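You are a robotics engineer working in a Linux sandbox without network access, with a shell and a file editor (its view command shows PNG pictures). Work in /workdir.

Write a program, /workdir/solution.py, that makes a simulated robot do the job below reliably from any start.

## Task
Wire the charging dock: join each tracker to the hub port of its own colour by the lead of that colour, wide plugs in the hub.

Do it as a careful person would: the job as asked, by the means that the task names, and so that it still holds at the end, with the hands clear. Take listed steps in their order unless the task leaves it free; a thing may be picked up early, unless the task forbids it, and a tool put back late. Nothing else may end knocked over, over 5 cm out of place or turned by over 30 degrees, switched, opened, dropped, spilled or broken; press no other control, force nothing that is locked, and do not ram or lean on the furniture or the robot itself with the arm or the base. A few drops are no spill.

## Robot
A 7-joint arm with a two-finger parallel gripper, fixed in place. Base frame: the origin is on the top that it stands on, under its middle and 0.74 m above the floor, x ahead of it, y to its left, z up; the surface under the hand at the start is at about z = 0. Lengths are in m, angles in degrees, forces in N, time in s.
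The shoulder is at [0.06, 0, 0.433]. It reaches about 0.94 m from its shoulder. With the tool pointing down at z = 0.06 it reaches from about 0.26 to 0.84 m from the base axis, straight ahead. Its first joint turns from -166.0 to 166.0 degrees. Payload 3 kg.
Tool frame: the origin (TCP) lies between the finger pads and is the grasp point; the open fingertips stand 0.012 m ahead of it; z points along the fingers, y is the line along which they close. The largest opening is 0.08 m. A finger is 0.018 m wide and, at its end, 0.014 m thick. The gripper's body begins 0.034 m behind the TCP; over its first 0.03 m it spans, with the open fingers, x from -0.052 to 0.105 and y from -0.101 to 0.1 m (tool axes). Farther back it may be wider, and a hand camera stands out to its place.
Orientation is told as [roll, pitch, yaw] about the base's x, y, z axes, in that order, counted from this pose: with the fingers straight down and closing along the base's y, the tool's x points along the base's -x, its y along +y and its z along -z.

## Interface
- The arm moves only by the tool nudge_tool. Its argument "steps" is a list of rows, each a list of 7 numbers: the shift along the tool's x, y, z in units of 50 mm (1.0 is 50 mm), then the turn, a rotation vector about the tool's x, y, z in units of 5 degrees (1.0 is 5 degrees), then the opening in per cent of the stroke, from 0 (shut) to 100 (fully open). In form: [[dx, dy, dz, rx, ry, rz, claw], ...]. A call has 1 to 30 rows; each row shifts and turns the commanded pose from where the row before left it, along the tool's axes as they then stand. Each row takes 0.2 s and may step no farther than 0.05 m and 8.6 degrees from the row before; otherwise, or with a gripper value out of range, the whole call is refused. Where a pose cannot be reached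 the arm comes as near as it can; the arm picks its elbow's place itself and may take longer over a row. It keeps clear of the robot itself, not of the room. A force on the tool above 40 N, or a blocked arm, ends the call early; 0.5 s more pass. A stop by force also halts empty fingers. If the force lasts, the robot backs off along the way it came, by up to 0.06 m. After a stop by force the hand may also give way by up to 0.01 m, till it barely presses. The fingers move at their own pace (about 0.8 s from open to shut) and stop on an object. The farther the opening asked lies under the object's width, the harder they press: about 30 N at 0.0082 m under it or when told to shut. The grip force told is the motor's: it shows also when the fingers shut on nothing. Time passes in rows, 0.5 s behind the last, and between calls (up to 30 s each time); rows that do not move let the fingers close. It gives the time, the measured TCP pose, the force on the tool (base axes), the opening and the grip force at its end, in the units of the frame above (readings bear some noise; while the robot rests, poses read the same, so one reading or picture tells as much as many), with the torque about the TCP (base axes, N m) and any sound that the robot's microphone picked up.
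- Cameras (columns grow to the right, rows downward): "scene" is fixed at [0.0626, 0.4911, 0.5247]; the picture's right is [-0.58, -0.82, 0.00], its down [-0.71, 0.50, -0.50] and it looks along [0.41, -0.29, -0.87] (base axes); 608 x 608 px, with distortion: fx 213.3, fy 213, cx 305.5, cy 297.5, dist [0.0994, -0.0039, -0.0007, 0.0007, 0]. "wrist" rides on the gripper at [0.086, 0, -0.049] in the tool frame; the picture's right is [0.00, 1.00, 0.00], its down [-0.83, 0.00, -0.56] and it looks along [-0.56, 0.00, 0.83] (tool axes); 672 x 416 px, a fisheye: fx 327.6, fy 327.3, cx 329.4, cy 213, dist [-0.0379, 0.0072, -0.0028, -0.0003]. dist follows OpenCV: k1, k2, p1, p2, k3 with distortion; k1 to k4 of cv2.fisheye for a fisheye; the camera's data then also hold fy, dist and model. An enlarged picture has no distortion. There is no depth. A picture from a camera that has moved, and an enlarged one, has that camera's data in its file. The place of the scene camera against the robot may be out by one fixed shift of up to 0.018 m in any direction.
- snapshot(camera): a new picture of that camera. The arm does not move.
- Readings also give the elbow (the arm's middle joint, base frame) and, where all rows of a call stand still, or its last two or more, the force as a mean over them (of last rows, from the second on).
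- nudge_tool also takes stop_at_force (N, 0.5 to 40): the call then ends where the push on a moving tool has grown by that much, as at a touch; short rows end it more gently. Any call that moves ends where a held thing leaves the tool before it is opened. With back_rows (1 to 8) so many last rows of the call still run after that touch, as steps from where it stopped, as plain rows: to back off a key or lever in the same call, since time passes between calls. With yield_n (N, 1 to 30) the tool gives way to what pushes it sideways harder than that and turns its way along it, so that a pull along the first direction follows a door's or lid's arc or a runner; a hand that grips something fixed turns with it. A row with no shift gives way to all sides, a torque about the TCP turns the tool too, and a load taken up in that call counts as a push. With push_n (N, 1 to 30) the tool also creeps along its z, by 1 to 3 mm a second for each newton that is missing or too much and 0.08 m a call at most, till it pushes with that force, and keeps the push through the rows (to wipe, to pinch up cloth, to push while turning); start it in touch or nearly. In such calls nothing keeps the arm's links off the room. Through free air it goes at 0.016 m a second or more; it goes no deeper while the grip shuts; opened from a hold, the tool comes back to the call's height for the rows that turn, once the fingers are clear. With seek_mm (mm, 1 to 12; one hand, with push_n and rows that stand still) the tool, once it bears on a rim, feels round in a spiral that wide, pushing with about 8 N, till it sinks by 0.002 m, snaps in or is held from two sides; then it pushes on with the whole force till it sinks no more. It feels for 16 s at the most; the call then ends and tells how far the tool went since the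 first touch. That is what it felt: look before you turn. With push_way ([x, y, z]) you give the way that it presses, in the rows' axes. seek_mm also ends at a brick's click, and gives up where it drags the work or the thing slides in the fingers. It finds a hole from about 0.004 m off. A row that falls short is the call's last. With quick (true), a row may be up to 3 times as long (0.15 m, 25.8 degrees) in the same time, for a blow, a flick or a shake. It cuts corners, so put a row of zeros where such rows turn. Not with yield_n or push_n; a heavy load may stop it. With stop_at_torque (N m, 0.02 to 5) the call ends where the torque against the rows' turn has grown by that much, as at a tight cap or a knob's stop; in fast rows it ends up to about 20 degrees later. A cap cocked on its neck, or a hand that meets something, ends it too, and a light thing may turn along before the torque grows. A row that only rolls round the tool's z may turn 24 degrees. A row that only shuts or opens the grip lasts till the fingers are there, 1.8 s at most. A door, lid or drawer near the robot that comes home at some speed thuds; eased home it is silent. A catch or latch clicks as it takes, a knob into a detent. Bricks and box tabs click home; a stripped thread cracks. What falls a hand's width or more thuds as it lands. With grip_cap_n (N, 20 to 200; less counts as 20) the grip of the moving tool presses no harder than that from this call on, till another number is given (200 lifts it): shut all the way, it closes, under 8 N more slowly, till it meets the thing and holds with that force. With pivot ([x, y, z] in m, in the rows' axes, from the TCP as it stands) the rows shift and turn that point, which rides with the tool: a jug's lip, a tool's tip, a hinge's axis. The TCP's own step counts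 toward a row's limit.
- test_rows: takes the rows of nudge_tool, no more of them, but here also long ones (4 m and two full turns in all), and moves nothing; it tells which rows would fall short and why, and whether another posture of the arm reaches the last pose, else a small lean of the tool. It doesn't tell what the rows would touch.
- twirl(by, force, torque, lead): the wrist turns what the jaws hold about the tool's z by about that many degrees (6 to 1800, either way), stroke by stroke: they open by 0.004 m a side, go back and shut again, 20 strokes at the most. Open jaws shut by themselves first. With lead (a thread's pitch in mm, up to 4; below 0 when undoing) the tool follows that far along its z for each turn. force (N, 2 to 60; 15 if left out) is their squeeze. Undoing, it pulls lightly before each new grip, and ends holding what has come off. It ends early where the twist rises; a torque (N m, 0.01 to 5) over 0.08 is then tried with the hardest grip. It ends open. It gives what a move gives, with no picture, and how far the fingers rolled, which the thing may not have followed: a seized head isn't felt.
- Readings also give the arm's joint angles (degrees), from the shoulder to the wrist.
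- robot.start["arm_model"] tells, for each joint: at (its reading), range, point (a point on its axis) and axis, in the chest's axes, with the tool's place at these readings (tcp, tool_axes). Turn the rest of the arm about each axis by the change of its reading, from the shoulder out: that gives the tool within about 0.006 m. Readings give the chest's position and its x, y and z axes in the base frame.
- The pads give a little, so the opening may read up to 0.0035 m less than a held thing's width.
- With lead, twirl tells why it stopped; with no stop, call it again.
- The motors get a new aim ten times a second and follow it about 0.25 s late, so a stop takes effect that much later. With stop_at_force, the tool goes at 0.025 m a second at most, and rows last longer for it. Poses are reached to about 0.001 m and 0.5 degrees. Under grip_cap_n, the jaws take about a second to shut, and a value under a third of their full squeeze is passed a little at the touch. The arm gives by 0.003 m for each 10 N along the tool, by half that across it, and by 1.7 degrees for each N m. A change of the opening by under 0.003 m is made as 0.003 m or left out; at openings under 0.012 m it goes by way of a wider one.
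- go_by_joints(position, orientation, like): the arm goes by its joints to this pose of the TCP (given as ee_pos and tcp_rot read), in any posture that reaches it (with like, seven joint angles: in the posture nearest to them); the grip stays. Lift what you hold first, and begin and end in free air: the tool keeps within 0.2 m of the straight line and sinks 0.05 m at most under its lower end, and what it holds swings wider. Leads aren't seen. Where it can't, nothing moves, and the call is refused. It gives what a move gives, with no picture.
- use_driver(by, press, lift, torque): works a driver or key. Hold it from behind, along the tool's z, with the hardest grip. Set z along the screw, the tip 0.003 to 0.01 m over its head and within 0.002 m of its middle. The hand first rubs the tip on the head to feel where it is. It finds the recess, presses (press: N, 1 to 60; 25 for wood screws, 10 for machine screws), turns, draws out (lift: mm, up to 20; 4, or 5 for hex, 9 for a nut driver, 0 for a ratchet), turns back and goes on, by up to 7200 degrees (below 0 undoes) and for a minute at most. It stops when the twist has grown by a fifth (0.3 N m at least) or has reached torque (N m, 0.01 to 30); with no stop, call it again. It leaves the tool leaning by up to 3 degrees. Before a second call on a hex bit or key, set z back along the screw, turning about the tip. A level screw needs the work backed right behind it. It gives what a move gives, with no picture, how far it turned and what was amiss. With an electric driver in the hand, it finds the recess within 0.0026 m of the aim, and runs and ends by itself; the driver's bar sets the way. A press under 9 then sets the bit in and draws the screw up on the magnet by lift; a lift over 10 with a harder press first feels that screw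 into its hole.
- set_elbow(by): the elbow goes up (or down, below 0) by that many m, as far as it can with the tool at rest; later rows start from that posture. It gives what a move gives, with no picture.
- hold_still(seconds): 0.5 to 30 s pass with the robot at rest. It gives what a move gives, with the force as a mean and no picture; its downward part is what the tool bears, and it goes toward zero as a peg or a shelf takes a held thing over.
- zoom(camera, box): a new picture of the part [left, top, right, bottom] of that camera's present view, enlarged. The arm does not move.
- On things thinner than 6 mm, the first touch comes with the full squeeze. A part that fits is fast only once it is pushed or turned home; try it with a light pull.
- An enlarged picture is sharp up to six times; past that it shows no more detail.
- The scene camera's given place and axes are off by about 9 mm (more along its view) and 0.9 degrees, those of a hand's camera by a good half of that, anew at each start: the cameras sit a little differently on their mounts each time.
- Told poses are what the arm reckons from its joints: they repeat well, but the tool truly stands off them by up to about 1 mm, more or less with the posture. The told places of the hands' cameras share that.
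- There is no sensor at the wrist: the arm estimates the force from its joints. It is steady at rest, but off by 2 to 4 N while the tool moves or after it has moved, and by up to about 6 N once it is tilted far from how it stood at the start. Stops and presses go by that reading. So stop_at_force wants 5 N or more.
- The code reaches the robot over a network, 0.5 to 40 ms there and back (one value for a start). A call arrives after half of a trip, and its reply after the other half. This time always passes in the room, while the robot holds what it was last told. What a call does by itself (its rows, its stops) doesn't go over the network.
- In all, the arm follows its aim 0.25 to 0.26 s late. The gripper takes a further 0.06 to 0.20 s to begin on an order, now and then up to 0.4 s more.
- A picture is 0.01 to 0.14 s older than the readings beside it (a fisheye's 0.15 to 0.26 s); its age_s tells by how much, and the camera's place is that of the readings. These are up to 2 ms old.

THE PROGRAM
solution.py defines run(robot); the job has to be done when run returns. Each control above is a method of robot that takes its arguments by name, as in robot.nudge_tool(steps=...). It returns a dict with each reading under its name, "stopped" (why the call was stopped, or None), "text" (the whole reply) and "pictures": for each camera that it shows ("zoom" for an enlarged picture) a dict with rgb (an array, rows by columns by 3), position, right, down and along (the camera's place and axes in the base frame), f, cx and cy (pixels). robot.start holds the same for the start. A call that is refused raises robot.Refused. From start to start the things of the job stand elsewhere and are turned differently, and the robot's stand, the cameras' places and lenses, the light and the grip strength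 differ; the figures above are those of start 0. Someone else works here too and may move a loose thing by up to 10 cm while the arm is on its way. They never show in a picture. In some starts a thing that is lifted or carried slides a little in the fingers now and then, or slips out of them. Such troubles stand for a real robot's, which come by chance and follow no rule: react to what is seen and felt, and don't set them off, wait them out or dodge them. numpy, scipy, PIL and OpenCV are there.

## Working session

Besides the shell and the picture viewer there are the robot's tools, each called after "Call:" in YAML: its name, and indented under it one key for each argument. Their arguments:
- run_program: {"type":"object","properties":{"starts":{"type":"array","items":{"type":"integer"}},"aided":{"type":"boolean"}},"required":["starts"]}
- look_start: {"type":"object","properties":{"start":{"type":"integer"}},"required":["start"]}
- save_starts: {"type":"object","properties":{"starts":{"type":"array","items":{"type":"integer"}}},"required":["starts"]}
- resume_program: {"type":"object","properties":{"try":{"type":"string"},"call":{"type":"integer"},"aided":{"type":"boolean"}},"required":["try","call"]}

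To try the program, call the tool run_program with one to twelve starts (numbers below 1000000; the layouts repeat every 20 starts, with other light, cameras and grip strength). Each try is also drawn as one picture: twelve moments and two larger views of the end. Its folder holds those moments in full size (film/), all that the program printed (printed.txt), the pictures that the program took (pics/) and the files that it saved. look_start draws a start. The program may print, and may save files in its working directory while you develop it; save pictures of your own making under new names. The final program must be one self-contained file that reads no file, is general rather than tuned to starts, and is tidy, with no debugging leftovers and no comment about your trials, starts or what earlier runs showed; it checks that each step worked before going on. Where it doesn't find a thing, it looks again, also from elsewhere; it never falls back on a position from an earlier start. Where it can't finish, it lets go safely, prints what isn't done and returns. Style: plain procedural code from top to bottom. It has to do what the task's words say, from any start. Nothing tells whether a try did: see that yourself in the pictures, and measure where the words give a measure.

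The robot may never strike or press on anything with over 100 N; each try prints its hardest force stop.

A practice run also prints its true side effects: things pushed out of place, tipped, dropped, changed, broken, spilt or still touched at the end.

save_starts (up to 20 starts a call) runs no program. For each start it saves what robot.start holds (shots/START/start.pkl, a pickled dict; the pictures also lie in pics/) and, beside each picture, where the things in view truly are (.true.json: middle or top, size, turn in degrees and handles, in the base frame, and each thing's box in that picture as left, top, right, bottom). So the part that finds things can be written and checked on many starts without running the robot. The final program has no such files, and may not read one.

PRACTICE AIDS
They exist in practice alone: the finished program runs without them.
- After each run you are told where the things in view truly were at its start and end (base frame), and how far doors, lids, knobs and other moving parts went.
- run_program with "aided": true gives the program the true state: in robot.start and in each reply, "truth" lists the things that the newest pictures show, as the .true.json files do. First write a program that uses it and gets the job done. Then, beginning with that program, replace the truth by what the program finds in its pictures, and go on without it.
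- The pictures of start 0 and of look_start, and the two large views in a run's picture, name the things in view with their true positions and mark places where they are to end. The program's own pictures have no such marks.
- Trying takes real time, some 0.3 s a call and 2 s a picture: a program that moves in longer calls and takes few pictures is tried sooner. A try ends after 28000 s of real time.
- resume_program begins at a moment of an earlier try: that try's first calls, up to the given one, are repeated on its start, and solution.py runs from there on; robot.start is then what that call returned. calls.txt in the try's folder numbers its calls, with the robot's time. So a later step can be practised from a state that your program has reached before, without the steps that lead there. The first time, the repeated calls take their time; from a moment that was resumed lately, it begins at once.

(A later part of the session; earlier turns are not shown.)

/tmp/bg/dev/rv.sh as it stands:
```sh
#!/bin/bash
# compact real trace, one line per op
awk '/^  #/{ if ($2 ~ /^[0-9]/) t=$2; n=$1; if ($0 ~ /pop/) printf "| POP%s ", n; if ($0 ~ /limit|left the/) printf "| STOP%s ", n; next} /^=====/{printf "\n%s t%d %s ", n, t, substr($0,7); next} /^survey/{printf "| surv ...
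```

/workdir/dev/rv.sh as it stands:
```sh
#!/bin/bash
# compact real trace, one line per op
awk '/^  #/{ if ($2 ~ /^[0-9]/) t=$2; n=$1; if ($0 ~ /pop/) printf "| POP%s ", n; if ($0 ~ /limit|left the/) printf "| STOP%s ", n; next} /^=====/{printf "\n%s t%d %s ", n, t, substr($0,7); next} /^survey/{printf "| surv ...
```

Call:
run_program:
  starts: [68,62,73,79,63,65]
  aided: true

```text
start 68: the program ran to its end; ended at 719 s after 413 calls; force stops 0; side effects: none; picture: runs/018_start68/film.png
truly, at the start (base frame, m): red lead middle [0.373, 0.466, 0.002]; wide red plug middle [0.419, 0.372, 0.005], turned -170.0 degrees; narrow red plug middle [0.36, 0.364, 0.005], turned -170.0 degrees; yellow lead middle [0.275, 0.438, 0.002]; wide yellow plug middle [0.297, 0.337, 0.005], turned 175.0 degrees; narrow yellow plug middle [0.238, 0.343, 0.005], turned 175.0 degrees; green lead middle [0.333, 0.357, 0.007]; wide green plug middle [0.372, 0.262, 0.005], turned -177.0 degrees; narrow green plug middle [0.312, 0.26, 0.005], turned -177.0 degrees; blue lead middle [0.155, 0.432, 0.002]; wide blue plug middle [0.155, 0.328, 0.005], turned 163.0 degrees; narrow blue plug middle [0.098, 0.347, 0.005], turned 163.0 degrees; white lead middle [-0.017, 0.366, 0.002]; wide white plug middle [0.047, 0.284, 0.005], turned -159.0 degrees; narrow white plug middle [-0.01, 0.264, 0.005], turned -159.0 degrees; cooler middle [-0.158, 0.393, 0.053], turned 180.0 degrees
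truly, at the end (base frame, m): red lead middle [0.281, 0.3, 0.025]; wide red plug middle [0.245, 0.235, 0.034], turned -177.0 degrees; narrow red plug middle [0.392, 0.236, 0.034], turned -177.0 degrees; yellow lead middle [0.369, 0.306, 0.023]; wide yellow plug middle [0.275, 0.235, 0.034], turned 180.0 degrees; narrow yellow plug middle [0.464, 0.236, 0.034], turned -178.0 degrees; green lead middle [0.034, 0.417, 0.018]; wide green plug middle [0.012, 0.317, 0.013], turned 174.0 degrees; narrow green plug middle [0.086, 0.407, 0.006], turned -5.0 degrees; blue lead middle [0.243, 0.324, 0.019]; wide blue plug middle [0.333, 0.235, 0.034], turned -179.0 degrees; narrow blue plug middle [0.157, 0.236, 0.034], turned 179.0 degrees; white lead middle [0.191, 0.362, 0.019]; wide white plug middle [0.303, 0.235, 0.035], turned -176.0 degrees; narrow white plug middle [0.031, 0.42, 0.007], turned 80.0 degrees; cooler middle [-0.158, 0.393, 0.053], turned 180.0 degrees
Not done: these plugs are not in their ports: wide green, narrow green
real s 5005 cpu 141.7

start 62: the program ran to its end; ended at 609 s after 370 calls; force stops 1, the hardest at 40 N; side effects: none; picture: runs/018_start62/film.png
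truly, at the start (base frame, m): red lead middle [0.381, 0.537, 0.0]; wide red plug middle [0.411, 0.438, 0.005], turned -180.0 degrees; narrow red plug middle [0.351, 0.439, 0.005], turned -180.0 degrees; yellow lead middle [0.427, 0.41, 0.004]; wide yellow plug middle [0.441, 0.309, 0.005], turned 171.0 degrees; narrow yellow plug middle [0.382, 0.319, 0.005], turned 171.0 degrees; green lead middle [0.283, 0.427, 0.002]; wide green plug middle [0.25, 0.329, 0.005], turned 145.0 degrees; narrow green plug middle [0.202, 0.364, 0.005], turned 145.0 degrees; blue lead middle [0.11, 0.455, 0.002]; wide blue plug middle [0.143, 0.356, 0.005], turned -179.0 degrees; narrow blue plug middle [0.083, 0.356, 0.005], turned -179.0 degrees; white lead middle [0.012, 0.473, 0.002]; wide white plug middle [0.046, 0.375, 0.005], turned -178.0 degrees; narrow white plug middle [-0.014, 0.374, 0.005], turned -178.0 degrees
truly, at the end (base frame, m): red lead middle [0.338, 0.344, 0.015]; wide red plug middle [0.246, 0.285, 0.034], turned 179.0 degrees; narrow red plug middle [0.387, 0.289, 0.028], turned -164.0 degrees; yellow lead middle [0.385, 0.346, 0.021]; wide yellow plug middle [0.275, 0.285, 0.034], turned 180.0 degrees; narrow yellow plug middle [0.463, 0.287, 0.034], turned -173.0 degrees; green lead middle [0.12, 0.369, 0.017]; wide green plug middle [0.217, 0.284, 0.034], turned -180.0 degrees; narrow green plug middle [0.013, 0.286, 0.034], turned 179.0 degrees; blue lead middle [0.24, 0.374, 0.018]; wide blue plug middle [0.332, 0.285, 0.034], turned -178.0 degrees; narrow blue plug middle [0.158, 0.286, 0.034], turned 177.0 degrees; white lead middle [0.196, 0.367, 0.024]; wide white plug middle [0.304, 0.284, 0.034], turned -180.0 degrees; narrow white plug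 middle [0.085, 0.286, 0.035], turned 180.0 degrees; cooler middle [-0.158, 0.443, 0.053], turned 180.0 degrees
Not done: these plugs are not in their ports: narrow red
real s 3860 cpu 122.9

start 73: the program ran to its end; ended at 708 s after 373 calls; force stops 0; side effects: none; picture: runs/018_start73/film.png
truly, at the start (base frame, m): red lead middle [0.45, 0.506, 0.002]; wide red plug middle [0.509, 0.421, 0.005], turned -164.0 degrees; narrow red plug middle [0.452, 0.403, 0.005], turned -164.0 degrees; yellow lead middle [0.416, 0.515, 0.003]; wide yellow plug middle [0.4, 0.409, 0.005], turned 156.0 degrees; narrow yellow plug middle [0.348, 0.441, 0.005], turned 156.0 degrees; green lead middle [0.399, 0.416, 0.004]; wide green plug middle [0.446, 0.328, 0.005], turned -164.0 degrees; narrow green plug middle [0.388, 0.313, 0.005], turned -164.0 degrees; blue lead middle [0.232, 0.458, 0.002]; wide blue plug middle [0.275, 0.363, 0.005], turned -171.0 degrees; narrow blue plug middle [0.217, 0.357, 0.005], turned -175.0 degrees; white lead middle [0.181, 0.479, 0.004]; wide white plug middle [0.164, 0.376, 0.005], turned 154.0 degrees; narrow white plug middle [0.111, 0.404, 0.005], turned 154.0 degrees
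truly, at the end (base frame, m): red lead middle [0.445, 0.411, 0.014]; wide red plug middle [0.347, 0.285, 0.034], turned 176.0 degrees; narrow red plug middle [0.587, 0.46, 0.007], turned -160.0 degrees; yellow lead middle [0.469, 0.362, 0.027]; wide yellow plug middle [0.375, 0.285, 0.034], turned 180.0 degrees; narrow yellow plug middle [0.565, 0.286, 0.034], turned -179.0 degrees; green lead middle [0.213, 0.366, 0.018]; wide green plug middle [0.318, 0.285, 0.034], turned 179.0 degrees; narrow green plug middle [0.113, 0.286, 0.034], turned 180.0 degrees; blue lead middle [0.346, 0.374, 0.017]; wide blue plug middle [0.433, 0.284, 0.034], turned -180.0 degrees; narrow blue plug middle [0.258, 0.286, 0.034], turned 178.0 degrees; white lead middle [0.306, 0.363, 0.023]; wide white plug middle [0.404, 0.286, 0.033], turned 1.0 degrees; narrow white plug middle [0.188, 0.287, 0.033], turned 170.0 degrees; cooler middle [-0.058, 0.443, 0.053], turned 180.0 degrees
Not done: these plugs are not in their ports: narrow red
real s 4905 cpu 118.6

start 79: the program ran to its end; ended at 431 s after 229 calls; force stops 0; side effects: none; picture: runs/018_start79/film.png
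truly, at the start (base frame, m): red lead middle [0.492, 0.482, 0.002]; wide red plug middle [0.573, 0.416, 0.005], turned -146.0 degrees; narrow red plug middle [0.523, 0.384, 0.005], turned -146.0 degrees; yellow lead middle [0.359, 0.519, 0.002]; wide yellow plug middle [0.406, 0.425, 0.005], turned -170.0 degrees; narrow yellow plug middle [0.345, 0.417, 0.005], turned -172.0 degrees; green lead middle [0.392, 0.44, 0.002]; wide green plug middle [0.454, 0.362, 0.005], turned -162.0 degrees; narrow green plug middle [0.4, 0.333, 0.005], turned -159.0 degrees; blue lead middle [0.21, 0.455, 0.002]; wide blue plug middle [0.265, 0.366, 0.005], turned -166.0 degrees; narrow blue plug middle [0.206, 0.352, 0.005], turned -166.0 degrees; white lead middle [0.078, 0.468, 0.002]; wide white plug middle [0.154, 0.397, 0.005], turned -150.0 degrees; narrow white plug middle [0.102, 0.368, 0.005], turned -150.0 degrees; cooler middle [-0.058, 0.443, 0.053], turned 180.0 degrees
truly, at the end (base frame, m): red lead middle [0.423, 0.365, 0.022]; wide red plug middle [0.347, 0.285, 0.034], turned 179.0 degrees; narrow red plug middle [0.493, 0.286, 0.034], turned -180.0 degrees; yellow lead middle [0.458, 0.364, 0.026]; wide yellow plug middle [0.375, 0.285, 0.034], turned 180.0 degrees; narrow yellow plug middle [0.564, 0.286, 0.033], turned -177.0 degrees; green lead middle [0.216, 0.366, 0.019]; wide green plug middle [0.318, 0.285, 0.034], turned 178.0 degrees; narrow green plug middle [0.113, 0.286, 0.034], turned 180.0 degrees; blue lead middle [0.348, 0.373, 0.017]; wide blue plug middle [0.433, 0.285, 0.034], turned -179.0 degrees; narrow blue plug middle [0.258, 0.286, 0.034], turned 178.0 degrees; white lead middle [0.297, 0.366, 0.018]; wide white plug middle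 [0.404, 0.284, 0.034], turned -180.0 degrees; narrow white plug middle [0.185, 0.286, 0.033], turned 180.0 degrees; cooler middle [-0.058, 0.443, 0.053], turned 180.0 degrees
All five leads are plugged in.
real s 3226 cpu 71.7

start 63: the program ran to its end; ended at 34 s after 36 calls; force stops 0; side effects: none; picture: runs/018_start63/film.png
truly, at the start (base frame, m): red lead middle [0.548, 0.388, 0.002]; wide red plug middle [0.526, 0.286, 0.005], turned 151.0 degrees; narrow red plug middle [0.474, 0.317, 0.005], turned 151.0 degrees; yellow lead middle [0.382, 0.342, 0.002]; wide yellow plug middle [0.418, 0.244, 0.005], turned -176.0 degrees; narrow yellow plug middle [0.358, 0.243, 0.005], turned -176.0 degrees; green lead middle [0.271, 0.365, 0.002]; wide green plug middle [0.304, 0.266, 0.005], turned -178.0 degrees; narrow green plug middle [0.244, 0.266, 0.005], turned -178.0 degrees; blue lead middle [0.191, 0.41, 0.002]; wide blue plug middle [0.189, 0.306, 0.005], turned 162.0 degrees; narrow blue plug middle [0.132, 0.325, 0.005], turned 162.0 degrees; white lead middle [0.021, 0.405, 0.002]; wide white plug middle [0.078, 0.318, 0.005], turned -164.0 degrees; narrow white plug middle [0.02, 0.302, 0.005], turned -164.0 degrees
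truly, at the end (base frame, m): red lead middle [0.548, 0.388, 0.002]; wide red plug middle [0.526, 0.286, 0.005], turned 151.0 degrees; narrow red plug middle [0.474, 0.317, 0.005], turned 151.0 degrees; yellow lead middle [0.382, 0.342, 0.002]; wide yellow plug middle [0.418, 0.244, 0.005], turned -176.0 degrees; narrow yellow plug middle [0.358, 0.243, 0.005], turned -176.0 degrees; green lead middle [0.271, 0.365, 0.002]; wide green plug middle [0.304, 0.266, 0.005], turned -178.0 degrees; narrow green plug middle [0.244, 0.266, 0.005], turned -178.0 degrees; blue lead middle [0.191, 0.41, 0.002]; wide blue plug middle [0.189, 0.306, 0.005], turned 162.0 degrees; narrow blue plug middle [0.132, 0.325, 0.005], turned 162.0 degrees; white lead middle [0.021, 0.405, 0.002]; wide white plug middle [0.078, 0.318, 0.005], turned -164.0 degrees; narrow white plug middle [0.02, 0.302, 0.005], turned -164.0 degrees
Not done: the dock's ports were not found, so no lead is plugged in.
real s 207 cpu 3.3

start 65: the program ran to its end; ended at 387 s after 217 calls; force stops 1, the hardest at 40 N; side effects: none; picture: runs/018_start65/film.png
truly, at the start (base frame, m): red lead middle [0.553, 0.426, 0.003]; wide red plug middle [0.588, 0.329, 0.005], turned -176.0 degrees; narrow red plug middle [0.528, 0.326, 0.005], turned -179.0 degrees; yellow lead middle [0.494, 0.473, 0.002]; wide yellow plug middle [0.458, 0.375, 0.005], turned 149.0 degrees; narrow yellow plug middle [0.412, 0.412, 0.005], turned 142.0 degrees; green lead middle [0.326, 0.443, 0.002]; wide green plug middle [0.357, 0.343, 0.005], turned -180.0 degrees; narrow green plug middle [0.297, 0.344, 0.005], turned -180.0 degrees; blue lead middle [0.196, 0.424, 0.002]; wide blue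 plug middle [0.239, 0.329, 0.005], turned -173.0 degrees; narrow blue plug middle [0.179, 0.323, 0.005], turned -173.0 degrees; white lead middle [0.056, 0.439, 0.002]; wide white plug middle [0.129, 0.365, 0.005], turned -152.0 degrees; narrow white plug middle [0.076, 0.338, 0.005], turned -152.0 degrees; cooler middle [-0.058, 0.443, 0.053], turned 180.0 degrees
truly, at the end (base frame, m): red lead middle [0.43, 0.368, 0.024]; wide red plug middle [0.346, 0.284, 0.034], turned 180.0 degrees; narrow red plug middle [0.493, 0.286, 0.034], turned 180.0 degrees; yellow lead middle [0.469, 0.354, 0.022]; wide yellow plug middle [0.375, 0.285, 0.034], turned 179.0 degrees; narrow yellow plug middle [0.564, 0.286, 0.034], turned -177.0 degrees; green lead middle [0.216, 0.37, 0.018]; wide green plug middle [0.317, 0.285, 0.034], turned -178.0 degrees; narrow green plug middle [0.114, 0.286, 0.034], turned 179.0 degrees; blue lead middle [0.333, 0.371, 0.021]; wide blue plug middle [0.433, 0.284, 0.034], turned -179.0 degrees; narrow blue plug middle [0.257, 0.286, 0.034], turned 179.0 degrees; white lead middle [0.302, 0.366, 0.02]; wide white plug middle [0.404, 0.285, 0.034], turned -179.0 degrees; narrow white plug middle [0.186, 0.286, 0.035], turned 177.0 degrees; cooler middle [-0.058, 0.443, 0.053], turned 180.0 degrees
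All five leads are plugged in.
real s 2666 cpu 76.6
```

```bash
cd /workdir; cat /tmp/p1.log; cat runs/018_start63/trace.txt | cut -c1-260; ls runs/018_start63/pics | head -40
```

```text
0 OK   ops 11 pops 0 t 251 hard 0 cpu 207
1 OK   ops 13 pops 0 t 289 hard 0 cpu 237
2 OK   ops 12 pops 0 t 271 hard 12 cpu 237
3 OK   ops 18 pops 0 t 366 hard 15 cpu 307
4 OK   ops 12 pops 0 t 272 hard 0 cpu 249
5 OK   ops 10 pops 0 t 236 hard 0 cpu 192
7 OK   ops 11 pops 0 t 249 hard 12 cpu 372
6 OK   ops 23 pops 0 t 391 hard 18 cpu 459
9 OK   ops 17 pops 0 t 366 hard 11 cpu 421
10 OK   ops 11 pops 0 t 269 hard 9 cpu 306
8 FAIL rn bn wn  ops 24 pops 1 t 434 hard 25 cpu 846
12 OK   ops 11 pops 0 t 257 hard 0 cpu 265
11 FAIL gn  ops 19 pops 0 t 438 hard 16 cpu 514
13 OK   ops 12 pops 0 t 271 hard 11 cpu 350
14 OK   ops 10 pops 0 t 240 hard 0 cpu 247
16 OK   ops 12 pops 0 t 281 hard 0 cpu 247
15 OK   ops 16 pops 0 t 348 hard 13 cpu 332
18 OK   ops 12 pops 0 t 261 hard 7 cpu 240
17 OK   ops 13 pops 0 t 287 hard 23 cpu 266
19 OK   ops 12 pops 0 t 290 hard 13 cpu 196
  #1 2.9 [0.3493, 0.3397, 0.2616] [0.2, 34.2, 73.0] F [1.1, 0.2, 1.2] w 0.0799 0.2 [47, 16, 7, 123, -12, 75, -12]  
  #2 snapshot {'camera': 'wrist'}
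  #3 4.5 [0.3982, 0.2995, 0.1241] [0.3, 46.0, 51.0] F [-0.7, -0.3, 1.3] w 0.0799 0.0 [43, 41, 0, 108, -6, 77, -4]  
  #4 zoom {'camera': 'wrist', 'box': [160, 0, 500, 340]}
  #5 6.8 [0.3195, 0.2282, 0.1713] [-0.4, 14.1, 91.2] F [0.8, -0.6, -1.5] w 0.0799 0.1 [40, 6, 2, 158, -25, 27, -25]  
  #6 zoom {'camera': 'wrist', 'box': [160, 0, 500, 340]}
  #7 9.0 [0.2403, 0.3005, 0.1142] [0.2, 51.0, 131.3] F [2.2, -1.8, 1.8] w 0.0799 0.1 [65, 29, 10, 139, -53, 62, -9]  
  #8 zoom {'camera': 'wrist', 'box': [160, 0, 500, 340]}
  #9 10.8 [0.2591, 0.3379, 0.0912] [0.5, 61.1, 91.4] F [0.8, 0.6, 2.2] w 0.0799 0.0 [62, 47, 7, 110, -24, 84, -5]  
  #10 zoom {'camera': 'wrist', 'box': [130, 0, 530, 400]}
  #11 12.4 [0.3797, 0.341, 0.092] [-0.3, 60.9, 91.0] F [1.7, 0.8, 0.9] w 0.0799 0.0 [57, 52, 2, 98, -30, 87, -14]  
  #12 zoom {'camera': 'wrist', 'box': [130, 0, 530, 400]}
  #13 14.1 [0.3473, 0.3422, 0.2615] [0.1, 33.9, 73.2] F [0.6, -0.3, 2.1] w 0.0799 0.1 [47, 16, 7, 123, -12, 74, -12]  
  #14 snapshot {'camera': 'wrist'}
  #15 15.7 [0.3991, 0.2997, 0.1251] [0.0, 45.9, 50.8] F [1.9, 0.8, 2.7] w 0.0799 0.2 [44, 41, 0, 108, -5, 77, -4]  
  #16 zoom {'camera': 'wrist', 'box': [160, 0, 500, 340]}
  #17 17.9 [0.3208, 0.2295, 0.1713] [0.1, 14.0, 91.0] F [1.6, -0.2, 1.0] w 0.0799 0.0 [40, 6, 2, 158, -24, 27, -26]  
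  #18 zoom {'camera': 'wrist', 'box': [160, 0, 500, 340]}
  #19 20.1 [0.2403, 0.2999, 0.1135] [-0.1, 51.2, 131.1] F [1.2, 1.3, 0.9] w 0.0799 0.1 [65, 29, 9, 139, -53, 62, -9]  
  #20 zoom {'camera': 'wrist', 'box': [160, 0, 500, 340]}
  #21 22.0 [0.2609, 0.3386, 0.0914] [0.2, 61.1, 91.1] F [-0.1, 0.9, 4.2] w 0.0799 0.1 [62, 47, 7, 110, -24, 84, -5]  
  #22 zoom {'camera': 'wrist', 'box': [130, 0, 530, 400]}
  #23 23.4 [0.3807, 0.3401, 0.0924] [0.3, 61.1, 91.2] F [-0.5, 0.4, 3.3] w 0.0799 0.0 [57, 53, 2, 98, -29, 87, -15]  
  #24 zoom {'camera': 'wrist', 'box': [130, 0, 530, 400]}
  #25 25.0 [0.3477, 0.3406, 0.2613] [-0.1, 33.9, 72.8] F [0.5, 0.1, 2.3] w 0.0799 0.2 [48, 16, 6, 123, -12, 74, -12]  
  #26 snapshot {'camera': 'wrist'}
  #27 26.6 [0.3984, 0.2995, 0.1241] [0.2, 46.0, 51.0] F [0.8, -1.1, 1.2] w 0.0799 0.2 [44, 41, 0, 108, -5, 77, -4]  
  #28 zoom {'camera': 'wrist', 'box': [160, 0, 500, 340]}
  #29 28.9 [0.3197, 0.2286, 0.171] [-0.3, 13.9, 90.9] F [0.9, -0.4, 2.2] w 0.0799 0.1 [41, 6, 2, 158, -24, 27, -26]  
  #30 zoom {'camera': 'wrist', 'box': [160, 0, 500, 340]}
  #31 31.1 [0.2409, 0.301, 0.1144] [-0.1, 51.2, 131.1] F [2.3, -1.5, 1.8] w 0.0799 0.0 [68, 29, 7, 139, -52, 61, -9]  
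  #32 zoom {'camera': 'wrist', 'box': [160, 0, 500, 340]}
  #33 32.9 [0.2601, 0.3377, 0.0919] [0.0, 60.8, 90.9] F [3.5, -0.7, 3.6] w 0.0799 0.0 [63, 47, 6, 110, -23, 84, -6]  
  #34 zoom {'camera': 'wrist', 'box': [130, 0, 530, 400]}
  #35 34.4 [0.3805, 0.3399, 0.0916] [0.0, 61.2, 90.9] F [0.1, 1.1, 2.4] w 0.0799 0.0 [58, 53, 1, 97, -29, 87, -15]  
  #36 zoom {'camera': 'wrist', 'box': [130, 0, 530, 400]}
Not done: the dock's ports were not found, so no lead is plugged in.
000_scene.json
000_scene.png
000_wrist.json
000_wrist.png
002_wrist.json
002_wrist.png
004_zoom.json
004_zoom.png
007_zoom.json
007_zoom.png
009_zoom.json
009_zoom.png
011_zoom.json
011_zoom.png
014_zoom.json
014_zoom.png
016_wrist.json
016_wrist.png
018_zoom.json
018_zoom.png
021_zoom.json
021_zoom.png
023_zoom.json
023_zoom.png
025_zoom.json
025_zoom.png
028_zoom.json
028_zoom.png
030_wrist.json
030_wrist.png
032_zoom.json
032_zoom.png
035_zoom.json
035_zoom.png
037_zoom.json
037_zoom.png
039_zoom.json
039_zoom.png
042_zoom.json
042_zoom.png
```

```bash
cd /workdir; for s in 68 62; do echo "=== $s"; dev/rv.sh runs/018_start$s 520 | tail -n +2; done
```

```text
=== 68
#34 t42 yellow wide 0.85 [21.5 115.3] -4 0.33 | grip collar at -23 tilt 7 open 12 run-in -2 out [3. 52.] price 2.85 | take failed 2.9 0.0015 
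#43 t56 yellow wide 0.94 [38.1 107.] 12 0.48 | grip body at -5 tilt 14 open 22 out [-6. 29.] price 2.46 | in hand wide 0.91 [-0.2 0.2 0. 6.3 0.] 0.91 [-0.3 1.1 -1.2 6.5 -6.9] | seek 3.2 [-0.0008, -0.0032, 0.0012] | press True False 0.0044 [0.0, 0.7, -0.6] | seat yellow wide 0.72 [-0. -1.6 0. 20.7 0.] 
#61 t89 yellow narrow 0.88 [-70. 96.2] -34 -0.4 | grip body at 0 tilt 14 open 18 price 0.00 | in hand narrow 0.82 [-0.1 -1.6 0. -3. 0.] 0.81 [-0. -2.1 0.7 -4.5 2.1] | seek snap -2.3 [0.0003, -0.0053, 0.0011] | seat yellow narrow 0.58 [-0.1 -0.9 0. -2.4 0.] 
#75 t117 green wide 0.98 [108.1 45.7] 35 0.28 | grip body at 0 tilt 25 roll -8 open 22 price 0.29 | in hand wide 0.86 [0.2 0.2 -0. 22. 0.] 0.85 [-0.1 2.1 -3.2 4.1 -129.8] | seek snap -3.2 [0.0006, -0.0089, 0.0006] | seat green wide 0.89 [0.2 -1.8 0. 6.1 0.] 
#90 t153 green narrow 0.84 [0.6 41.9] 37 -0.33 | grip any at -24 tilt 30 open 12 out [-24. 32.] price 3.66 | put down [-140. 60.] 0 
#102 t173 green narrow 0.74 [-150.5 48.] -16 -0.14 | grip body at 1 tilt 35 open 18 price 0.30 | take failed -0.1 0.0143 
#110 t185 green narrow 0.75 [-149.7 47.5] -16 -0.15 | grip body at 1 tilt 35 open 18 price 2.37 | take failed -0.1 0.0139 | survey 
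#124 t208 green narrow 0.75 [-149.3 49.4] -16 -0.16 | grip any at 0 tilt 30 turn -14 roll 4 open 24 price 3.85 | taut 21 stopped in row 23: the force on the tool changed by as much as was asked; the commanded pose now lies on the row's line, as far along as the tool got [-1.8, -1.9, -2.0] | put down [214. 185.] 118 
#139 t238 red wide 0.96 [145. 152.3] 10 0.3 | grip collar at -23 tilt 7 open 12 run-in -2 price 0.50 | take failed 16.6 
#145 t248 red wide 0.96 [144.5 152.] 10 0.34 | grip collar at -23 tilt 7 open 12 run-in -2 price 2.50 | take failed 16.0 
#151 t257 red wide 0.96 [144.6 151.7] 10 0.41 | grip any at 0 tilt 7 open 22 price 3.13 | put down [175. 170.] 0 
#162 t272 red narrow 0.8 [87.4 140.9] -3 -0.27 | grip body at -5 tilt 14 open 18 out [1. 24.] price 0.36 | in hand narrow 0.89 [-0.3 -0.6 0. -0.4 0.] 0.9 [-0.2 -1.6 1.3 -1.9 25.] | seek snap -2.0 [-0.0009, -0.0057, 0.002] | seat red narrow 0.66 [-0.2 -1.4 0. 22.6 0.] | survey 
#183 t309 red wide 0.94 [212.1 147.] 41 0.48 | grip collar at -23 tilt 7 open 12 run-in -2 price 0.73 | in hand wide 0.9 [-0.3 -0.3 0. 2.7 0.] 0.9 [-0.4 0.7 -1.2 1.4 -12.2] | seek snap -1.5 [-0.0004, -0.008, 0.0018] | seat red wide 0.79 [0.1 -1.8 0. 4. 0.] 
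#200 t337 blue wide 0.97 [-116.2 107.1] -17 0.33 | grip body at 0 tilt 14 open 22 price 0.00 | in hand wide 0.89 [-0. 1.2 0. 3.7 0.] 0.89 [-0.2 2.6 -1.5 2.2 -11.4] | seek snap -0.5 [0.0002, -0.0071, 0.0] | seat blue wide 0.8 [0.1 -1.3 0. 14.6 0.] | survey 
#221 t378 blue narrow 0.93 [-167. 116.7] -73 -0.47 | grip body at 0 tilt 25 open 18 price 0.05 | in hand narrow 0.94 [-0.4 -0.5 -0. -15.4 0.] 0.94 [-0.4 -0.5 -0.1 -20.6 -48.8] | seek snap -1.9 [0.0001, -0.0055, 0.0011] | seat blue narrow 0.62 [-0.1 -1.2 0. -10.4 0.] | survey 
#241 t414 white wide 0.8 [-228. 63.] 21 0.48 | grip any at 0 tilt 30 roll -4 open 22 price 3.42 | put down [-185. 80.] 17 | STOP#247 
#253 t429 white wide 0.8 [-226.9 58.1] 21 0.44 | grip any at -12 tilt 30 open 22 price 3.48 | put down [-185. 60.] 17 
#264 t445 white wide 0.8 [-184.9 58.6] 16 0.28 | grip any at -24 tilt 30 open 12 price 3.77 | put down [-170. 120.] 17 
#275 t461 white wide 0.78 [-166.6 119.3] 33 0.27 | grip collar at -23 tilt 7 open 12 run-in -1 price 0.73 | in hand wide 0.99 [-0.2 1.4 0. -5.6 0.] 0.98 [-0.2 1.6 -0.5 -6.5 -17.7] | in hand narrow 0.83 [-2.1 1.2 -0. -36.6 0.] 0.83 [-1.8 0. 1.5 -35.1 26.7] | seek 4.4 [-0.0011, -0.0021, 0.0011] | press True True 0.0051 [1.2, 35.6, -4.2] | seat white wide 0.96 [0.2 -1.3 0. 7. 0.] | survey 
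#299 t513 white narrow 0.93 [-192. 62.6] -57 -0.44 | grip body at 1 tilt 35 turn 19 open 27 price 0.79 | in hand narrow 0.86 [-0. -2.4 0. 15.3 0.] 0.9 [-0.1 -2.3 -0.5 11.1 -149.1] | seek snap -1.8 [0.0001, -0.0052, 0.0013] | seat white narrow 0.95 [-0.4 -1.4 -0. -3.2 0.] | seat white narrow 0.88 [0.8 -1. 0. -10.1 0.] | seat blue narrow 0.6 [0.3 -0.7 0. -6.4 0.] | seat blue wide 0.82 [-0.8 -0.7 0. 6.2 0.] | seat green wide 0.92 [0.9 0.2 0. -71.9 0.] | seat red wide 0.75 [-0.1 -0.8 0. -2.2 0.] | seat white wide 0.79 
#319 t545 green narrow 0.48 [-52.2 39.3] -33 True -0.45 | grip any at -24 tilt 7 turn 14 open 21 out [29. 44.] price 32.01 | take failed 4.3 0.0 
#327 t557 green narrow 0.0 [97.4 254.5] 171 0.0 | grip cord at -20 tilt 7 turn -13 open 12 out [-12. -59.] price 3.68 | take failed 2.8 0.0 | seat red narrow 0.64 [-0.7 -0.8 0. 47.1 0.] | seat yellow narrow 0.61 [-0.7 0.3 0. 37.3 0.] | seat blue narrow 0.61 [0.2 -1. 0. -5.2 0.] | seat blue wide 0.82 [-1. -0.8 0. 8.3 0.] | seat green wide 0.92 [0.7 0.2 0. -61.6 0.] | seat red wide 0.76 [-0. -0.6 0. -2.9 0.] | seat white wide 0.73 [-0.3 -1. 0. -10.9 0.] | seat yellow wide 0.64 [-0.5 0.3 0. -29.6 0.] | seat white narr
#341 t584 green narrow 0.47 [-52.5 39.6] -33 True -0.45 | grip any at -24 tilt 30 turn 14 open 21 out [28. 44.] price 33.26 | take failed 0.1 0.0 
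#349 t596 green narrow 0.0 [93.8 253.8] 162 0.0 | grip cord at -20 tilt 20 turn 13 open 18 out [-20. -56.] price 5.34 | take failed 2.2 0.0 | seat red narrow 0.64 [-0.4 -0.7 0. 49.1 0.] | seat yellow narrow 0.62 [-0.3 0.9 0. 36.8 0.] | seat blue narrow 0.6 [0.5 -1. 0. -11.4 0.] | seat blue wide 0.82 [-0.4 -0.9 0. 8.7 0.] | seat green wide 0.92 [1.5 0. 0. -79.7 0.] | seat red wide 0.72 [0.2 -0.8 0. 12.1 0.] | seat white wide 0.74 [0.3 -0.9 0. -8.2 0.] | seat yellow wide 0.64 [-0.1 0.5 0. -30.8 0.] | seat white narro
#363 t624 green narrow 0.48 [-52. 39.4] -33 True -0.45 | grip any at -24 tilt 7 turn -165 roll -3 open 21 out [29. 43.] price 38.23 | take failed 2.8 0.0 
#371 t642 green narrow 0.0 [92.3 251.3] 152 0.0 | grip cord at -16 tilt 20 open 12 out [-27. -53.] price 6.82 | put down [-155. 170.] -17 | POP#381 | seat white narrow 0.85 [0.4 -1.5 0. -19.4 0.] | seat blue narrow 0.63 [0.3 -1.3 -0. -16.2 0.] | seat blue wide 0.8 [-0.6 -0.9 0. 13. 0.] | seat green wide 0.19 [-0. -4.8 0. -12.6 0.] | seat red wide 0.76 [-1.1 -0.6 0. 69. 0.] | seat white wide 0.75 [0.5 -1. 0. 36.7 0.] | seat yellow wide 0.64 [-0.3 0.2 0. -24.5 0.] | seat red narrow 0.67 [-1.2 -0.2 0. 53.6 0.] | seat 
#391 t679 green wide 0.73 [-55.3 79.8] 61 0.18 | grip cord at -40 tilt 7 turn 9 open 12 out [-55. 24.] price 4.03 | take failed 0.4 0.0022 | POP#399 
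#400 t696 green narrow 0.77 [-70. 89.4] 38 True -0.27 | grip cord at -24 tilt 7 turn 13 open 12 out [-40. 44.] price 4.39 | put down [-260. 120.] 0 | Not done: these plugs are not in their ports: wide green, narrow green 

=== 62
#22 t28 green narrow 0.98 [-74.3 92.6] -35 -0.54 | grip body at 0 tilt 25 open 18 price 0.05 | in hand narrow 0.88 [0.5 0.5 0. -13. 0.] 0.94 [0.5 0.6 -0.3 -13.1 -56.6] | seek snap -1.7 [-0.0002, -0.0058, 0.0008] | seat green narrow 0.77 [-0.5 -2.1 -0. -9.2 0.] 
#36 t55 green wide 0.94 [-42.8 56.2] 52 0.28 | grip body at 0 tilt 14 roll -8 open 22 price 0.24 | in hand wide 0.8 [0.5 0.7 0. 13.5 0.] 0.84 [0.5 2.7 -2.3 9. -82.6] | seek snap -1.1 [0.0008, -0.0077, 0.0008] | seat green wide 0.9 [-0. -1.8 0. -0.7 0.] 
#50 t82 red wide 0.96 [136.4 167.1] 0 0.35 | grip collar at -23 tilt 7 open 22 run-in 23 out [-0. 53.] price 2.78 | take failed 3.1 0.0019 
#59 t97 red wide 0.97 [136.3 168.1] -1 0.41 | grip collar at -23 tilt 7 open 12 run-in -2 price 3.68 | take failed 3.1 0.0 
#68 t110 red wide 0.97 [132. 163.9] -7 0.44 | grip cord at -44 tilt 7 open 12 out [8. 59.] price 4.27 | put down [220. 170.] 34 
#81 t133 yellow wide 0.93 [165.8 39.1] -5 0.36 | grip body at 0 tilt 14 open 22 price 0.00 | in hand wide 0.85 [0.6 0.9 0. -10.4 0.] 0.85 [0.5 0.8 0. -14.6 8.2] | seek snap -1.0 [0.0004, -0.006, 0.0012] | seat yellow wide 0.65 [-0.3 -1.2 0. 3.8 0.] 
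#96 t159 red wide 0.94 [220.8 175.2] 23 0.32 | grip collar at -23 tilt 7 open 12 run-in -1 price 0.73 | in hand wide 0.76 [0.3 3. -0. 4.8 0.] 0.9 [0.4 1.7 -0. 4.7 -116.4] | in hand narrow 0.12 [0.7 1.9 -0. -8.9 0.] 0.62 [-0.1 -3.9 6.7 -10.7 47.2] | seek snap 0.0 [0.0, -0.007, 0.002] | seat red wide 0.68 [-0. -1.2 0. 8.2 0.] | survey 
#118 t198 red narrow 0.93 [11.7 201.] -137 -0.4 | grip body at 0 tilt 14 open 18 price 0.00 | in hand narrow 0.81 [0.4 2.7 0. -18.1 0.] 0.83 [0.5 -0.1 2.5 -12.9 -11.8] | seek snap -0.6 [0.0006, -0.0059, 0.0007] | seat red narrow 0.62 [-0. 0.5 0. 24.9 0.] 
#133 t227 yellow narrow 0.77 [84.7 57.4] 61 -0.26 | grip body at -5 tilt 14 roll -11 open 18 run-in 21 out [-31. 17.] price 4.16 | take failed 4.7 
#139 t239 yellow narrow 0.83 [82.4 54.] 64 -0.25 | grip body at 0 tilt 7 roll -11 open 18 run-in 11 price 4.40 | take failed 4.2 0.0 
#148 t255 yellow narrow 0.86 [79.6 49.9] 62 -0.24 | grip cord at -84 tilt 7 turn -4 open 12 out [-54. 27.] price 4.66 | put down [-65. 120.] 0 | survey 
#169 t291 yellow narrow 0.86 [-58.4 126.5] -23 -0.29 | grip body at 0 tilt 14 turn -10 open 22 price 0.17 | in hand narrow 0.85 [0.4 -0.5 0. 2. 0.] 0.78 [0.4 -3.1 2. 1. -64.1] | seek snap -0.4 [0.0, -0.0057, 0.003] | seat yellow narrow 0.54 [-0.1 0.2 -0. 66.5 0.] 
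#184 t322 blue wide 0.96 [-132.5 84.8] 1 0.44 | grip body at 0 tilt 14 open 22 price 0.00 | STOP#187 | in hand wide 0.87 [0.5 1.3 -0. -3.5 0.] 0.87 [0.5 1.1 0.2 -3.8 6.3] | seek snap 0.8 [0.0001, -0.0061, -0.0002] | seat blue wide 0.9 [-0.2 -0. 0. 4.7 0.] 
#201 t354 blue narrow 0.95 [-194.8 47.7] -58 -0.35 | grip body at 0 tilt 14 turn -10 roll 11 open 22 price 0.45 | in hand narrow 0.78 [0.3 0.5 -0. -13.1 0.] 0.8 [0.2 -0.3 0.1 -17.6 -103.8] | seek snap -0.5 [-0.0004, -0.0049, 0.0011] | seat blue narrow 0.68 [-0.4 -1. 0. -15. 0.] 
#215 t380 white wide 0.83 [-228.8 103.9] 1 0.2 | grip collar at -23 tilt 7 open 12 run-in -2 out [-0. 28.] price 0.50 | in hand wide 1.06 [0.2 0.8 0. -1.9 0.] 1.06 [0.2 0.8 0.1 0.5 13.2] | in hand narrow 0.86 [1.8 1. -0. 70.4 0.] 0.86 [1.6 -1.6 3.2 29.2 61.5] | seek 4.3 [-0.001, -0.0026, -0.0011] | press True True 0.004 [0.2, 37.3, -3.6] | seat white wide 0.99 [0.2 -1.3 0. -4.3 0.] | seat green narrow 0.75 [-0.2 -1.3 0. -20.6 0.] | seat blue narrow 0.62 [0.6 -1.2 0. -21.7 0.] | seat blue wide 0.93 [-0.6 -0.5 -0. 35
#244 t440 red narrow proud | take failed 0.4 0.0 | seat red narrow 0.71 [-5.1 4.4 0. 290.1 0.] | seat red narrow 0.65 [-5.1 3.7 -0. 326.5 0.] 
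#254 t452 red narrow proud | take failed -0.7 0.0 | seat red narrow 0.75 [-4.9 4.2 0. 300.7 0.] | seat red narrow 0.76 [-5.4 3.7 0. 304. 0.] 
#264 t465 red narrow proud | take failed 0.1 0.0 | seat red narrow 0.67 [-5.8 3.5 -0. 295.7 0.] | seat red narrow 0.74 [-5.4 3.9 0. 299.8 0.] 
#274 t476 red narrow proud | take failed -0.2 0.0 | seat red narrow 0.71 [-4.9 4.3 0. 286.1 0.] | seat red narrow 0.67 [-5.2 3.5 -0. 295.7 0.] 
#284 t488 red narrow proud | take failed -0.3 0.0 | seat red narrow 0.76 [-4.8 4. -0. 293.3 0.] | seat red narrow 0.6 [-5.1 3.5 0. 282.4 0.] 
#294 t499 red narrow proud | take failed -0.7 0.0 | seat red narrow 0.72 [-5. 3.9 0. 274.3 0.] | seat red narrow 0.52 [-5.5 2.8 -0. 300.7 0.] 
#304 t512 red narrow proud | take failed 0.1 0.0 | seat red narrow 0.69 [-5.2 4.3 0. 278.1 0.] | seat red narrow 0.74 [-5.3 4.2 0. 297.1 0.] 
#314 t523 red narrow proud | take failed -0.3 0.0 | seat red narrow 0.53 [-5. 3.9 0. 288.6 0.] | seat red narrow 0.74 [-5.4 4. 0. 298.8 0.] 
#324 t535 red narrow proud | take failed -0.2 0.0 | seat red narrow 0.74 [-4.8 4.4 0. 275.8 0.] 
#334 t548 white narrow 0.86 [-219.1 114.5] -68 -0.21 | grip body at 0 tilt 25 open 18 run-in 30 price 2.52 | in hand narrow 0.99 [0.2 7.6 0. 10.8 0.] 1.09 [0.2 7. 0.4 -2.7 -125.7] | put down [-170. 80.] -34 
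#348 t573 white narrow 0.93 [-166.6 85.4] -42 -0.42 | grip body at 0 tilt 25 open 18 price 0.11 | in hand narrow 0.94 [0.8 1.8 0. 4.6 0.] 0.95 [0.6 -0.4 2.7 -5.2 -78.3] | seek snap -0.6 [0.0003, -0.0059, 0.0009] | seat white narrow 0.97 [0.2 -1.5 0. -10.3 0.] | seat green narrow 0.76 [-0.2 -1.2 0. -25.5 0.] | seat white narrow 0.83 [1.4 -1.4 -0. -14. 0.] | seat blue narrow 0.63 [0.5 -0.5 0. -56.9 0.] | seat blue wide 0.92 [-1. -0.2 0. 38.6 0.] | seat green wide 0.85 [-0.3 -1.3 0. -6.4 0.] | seat red wide 0.69 [-0.1
```

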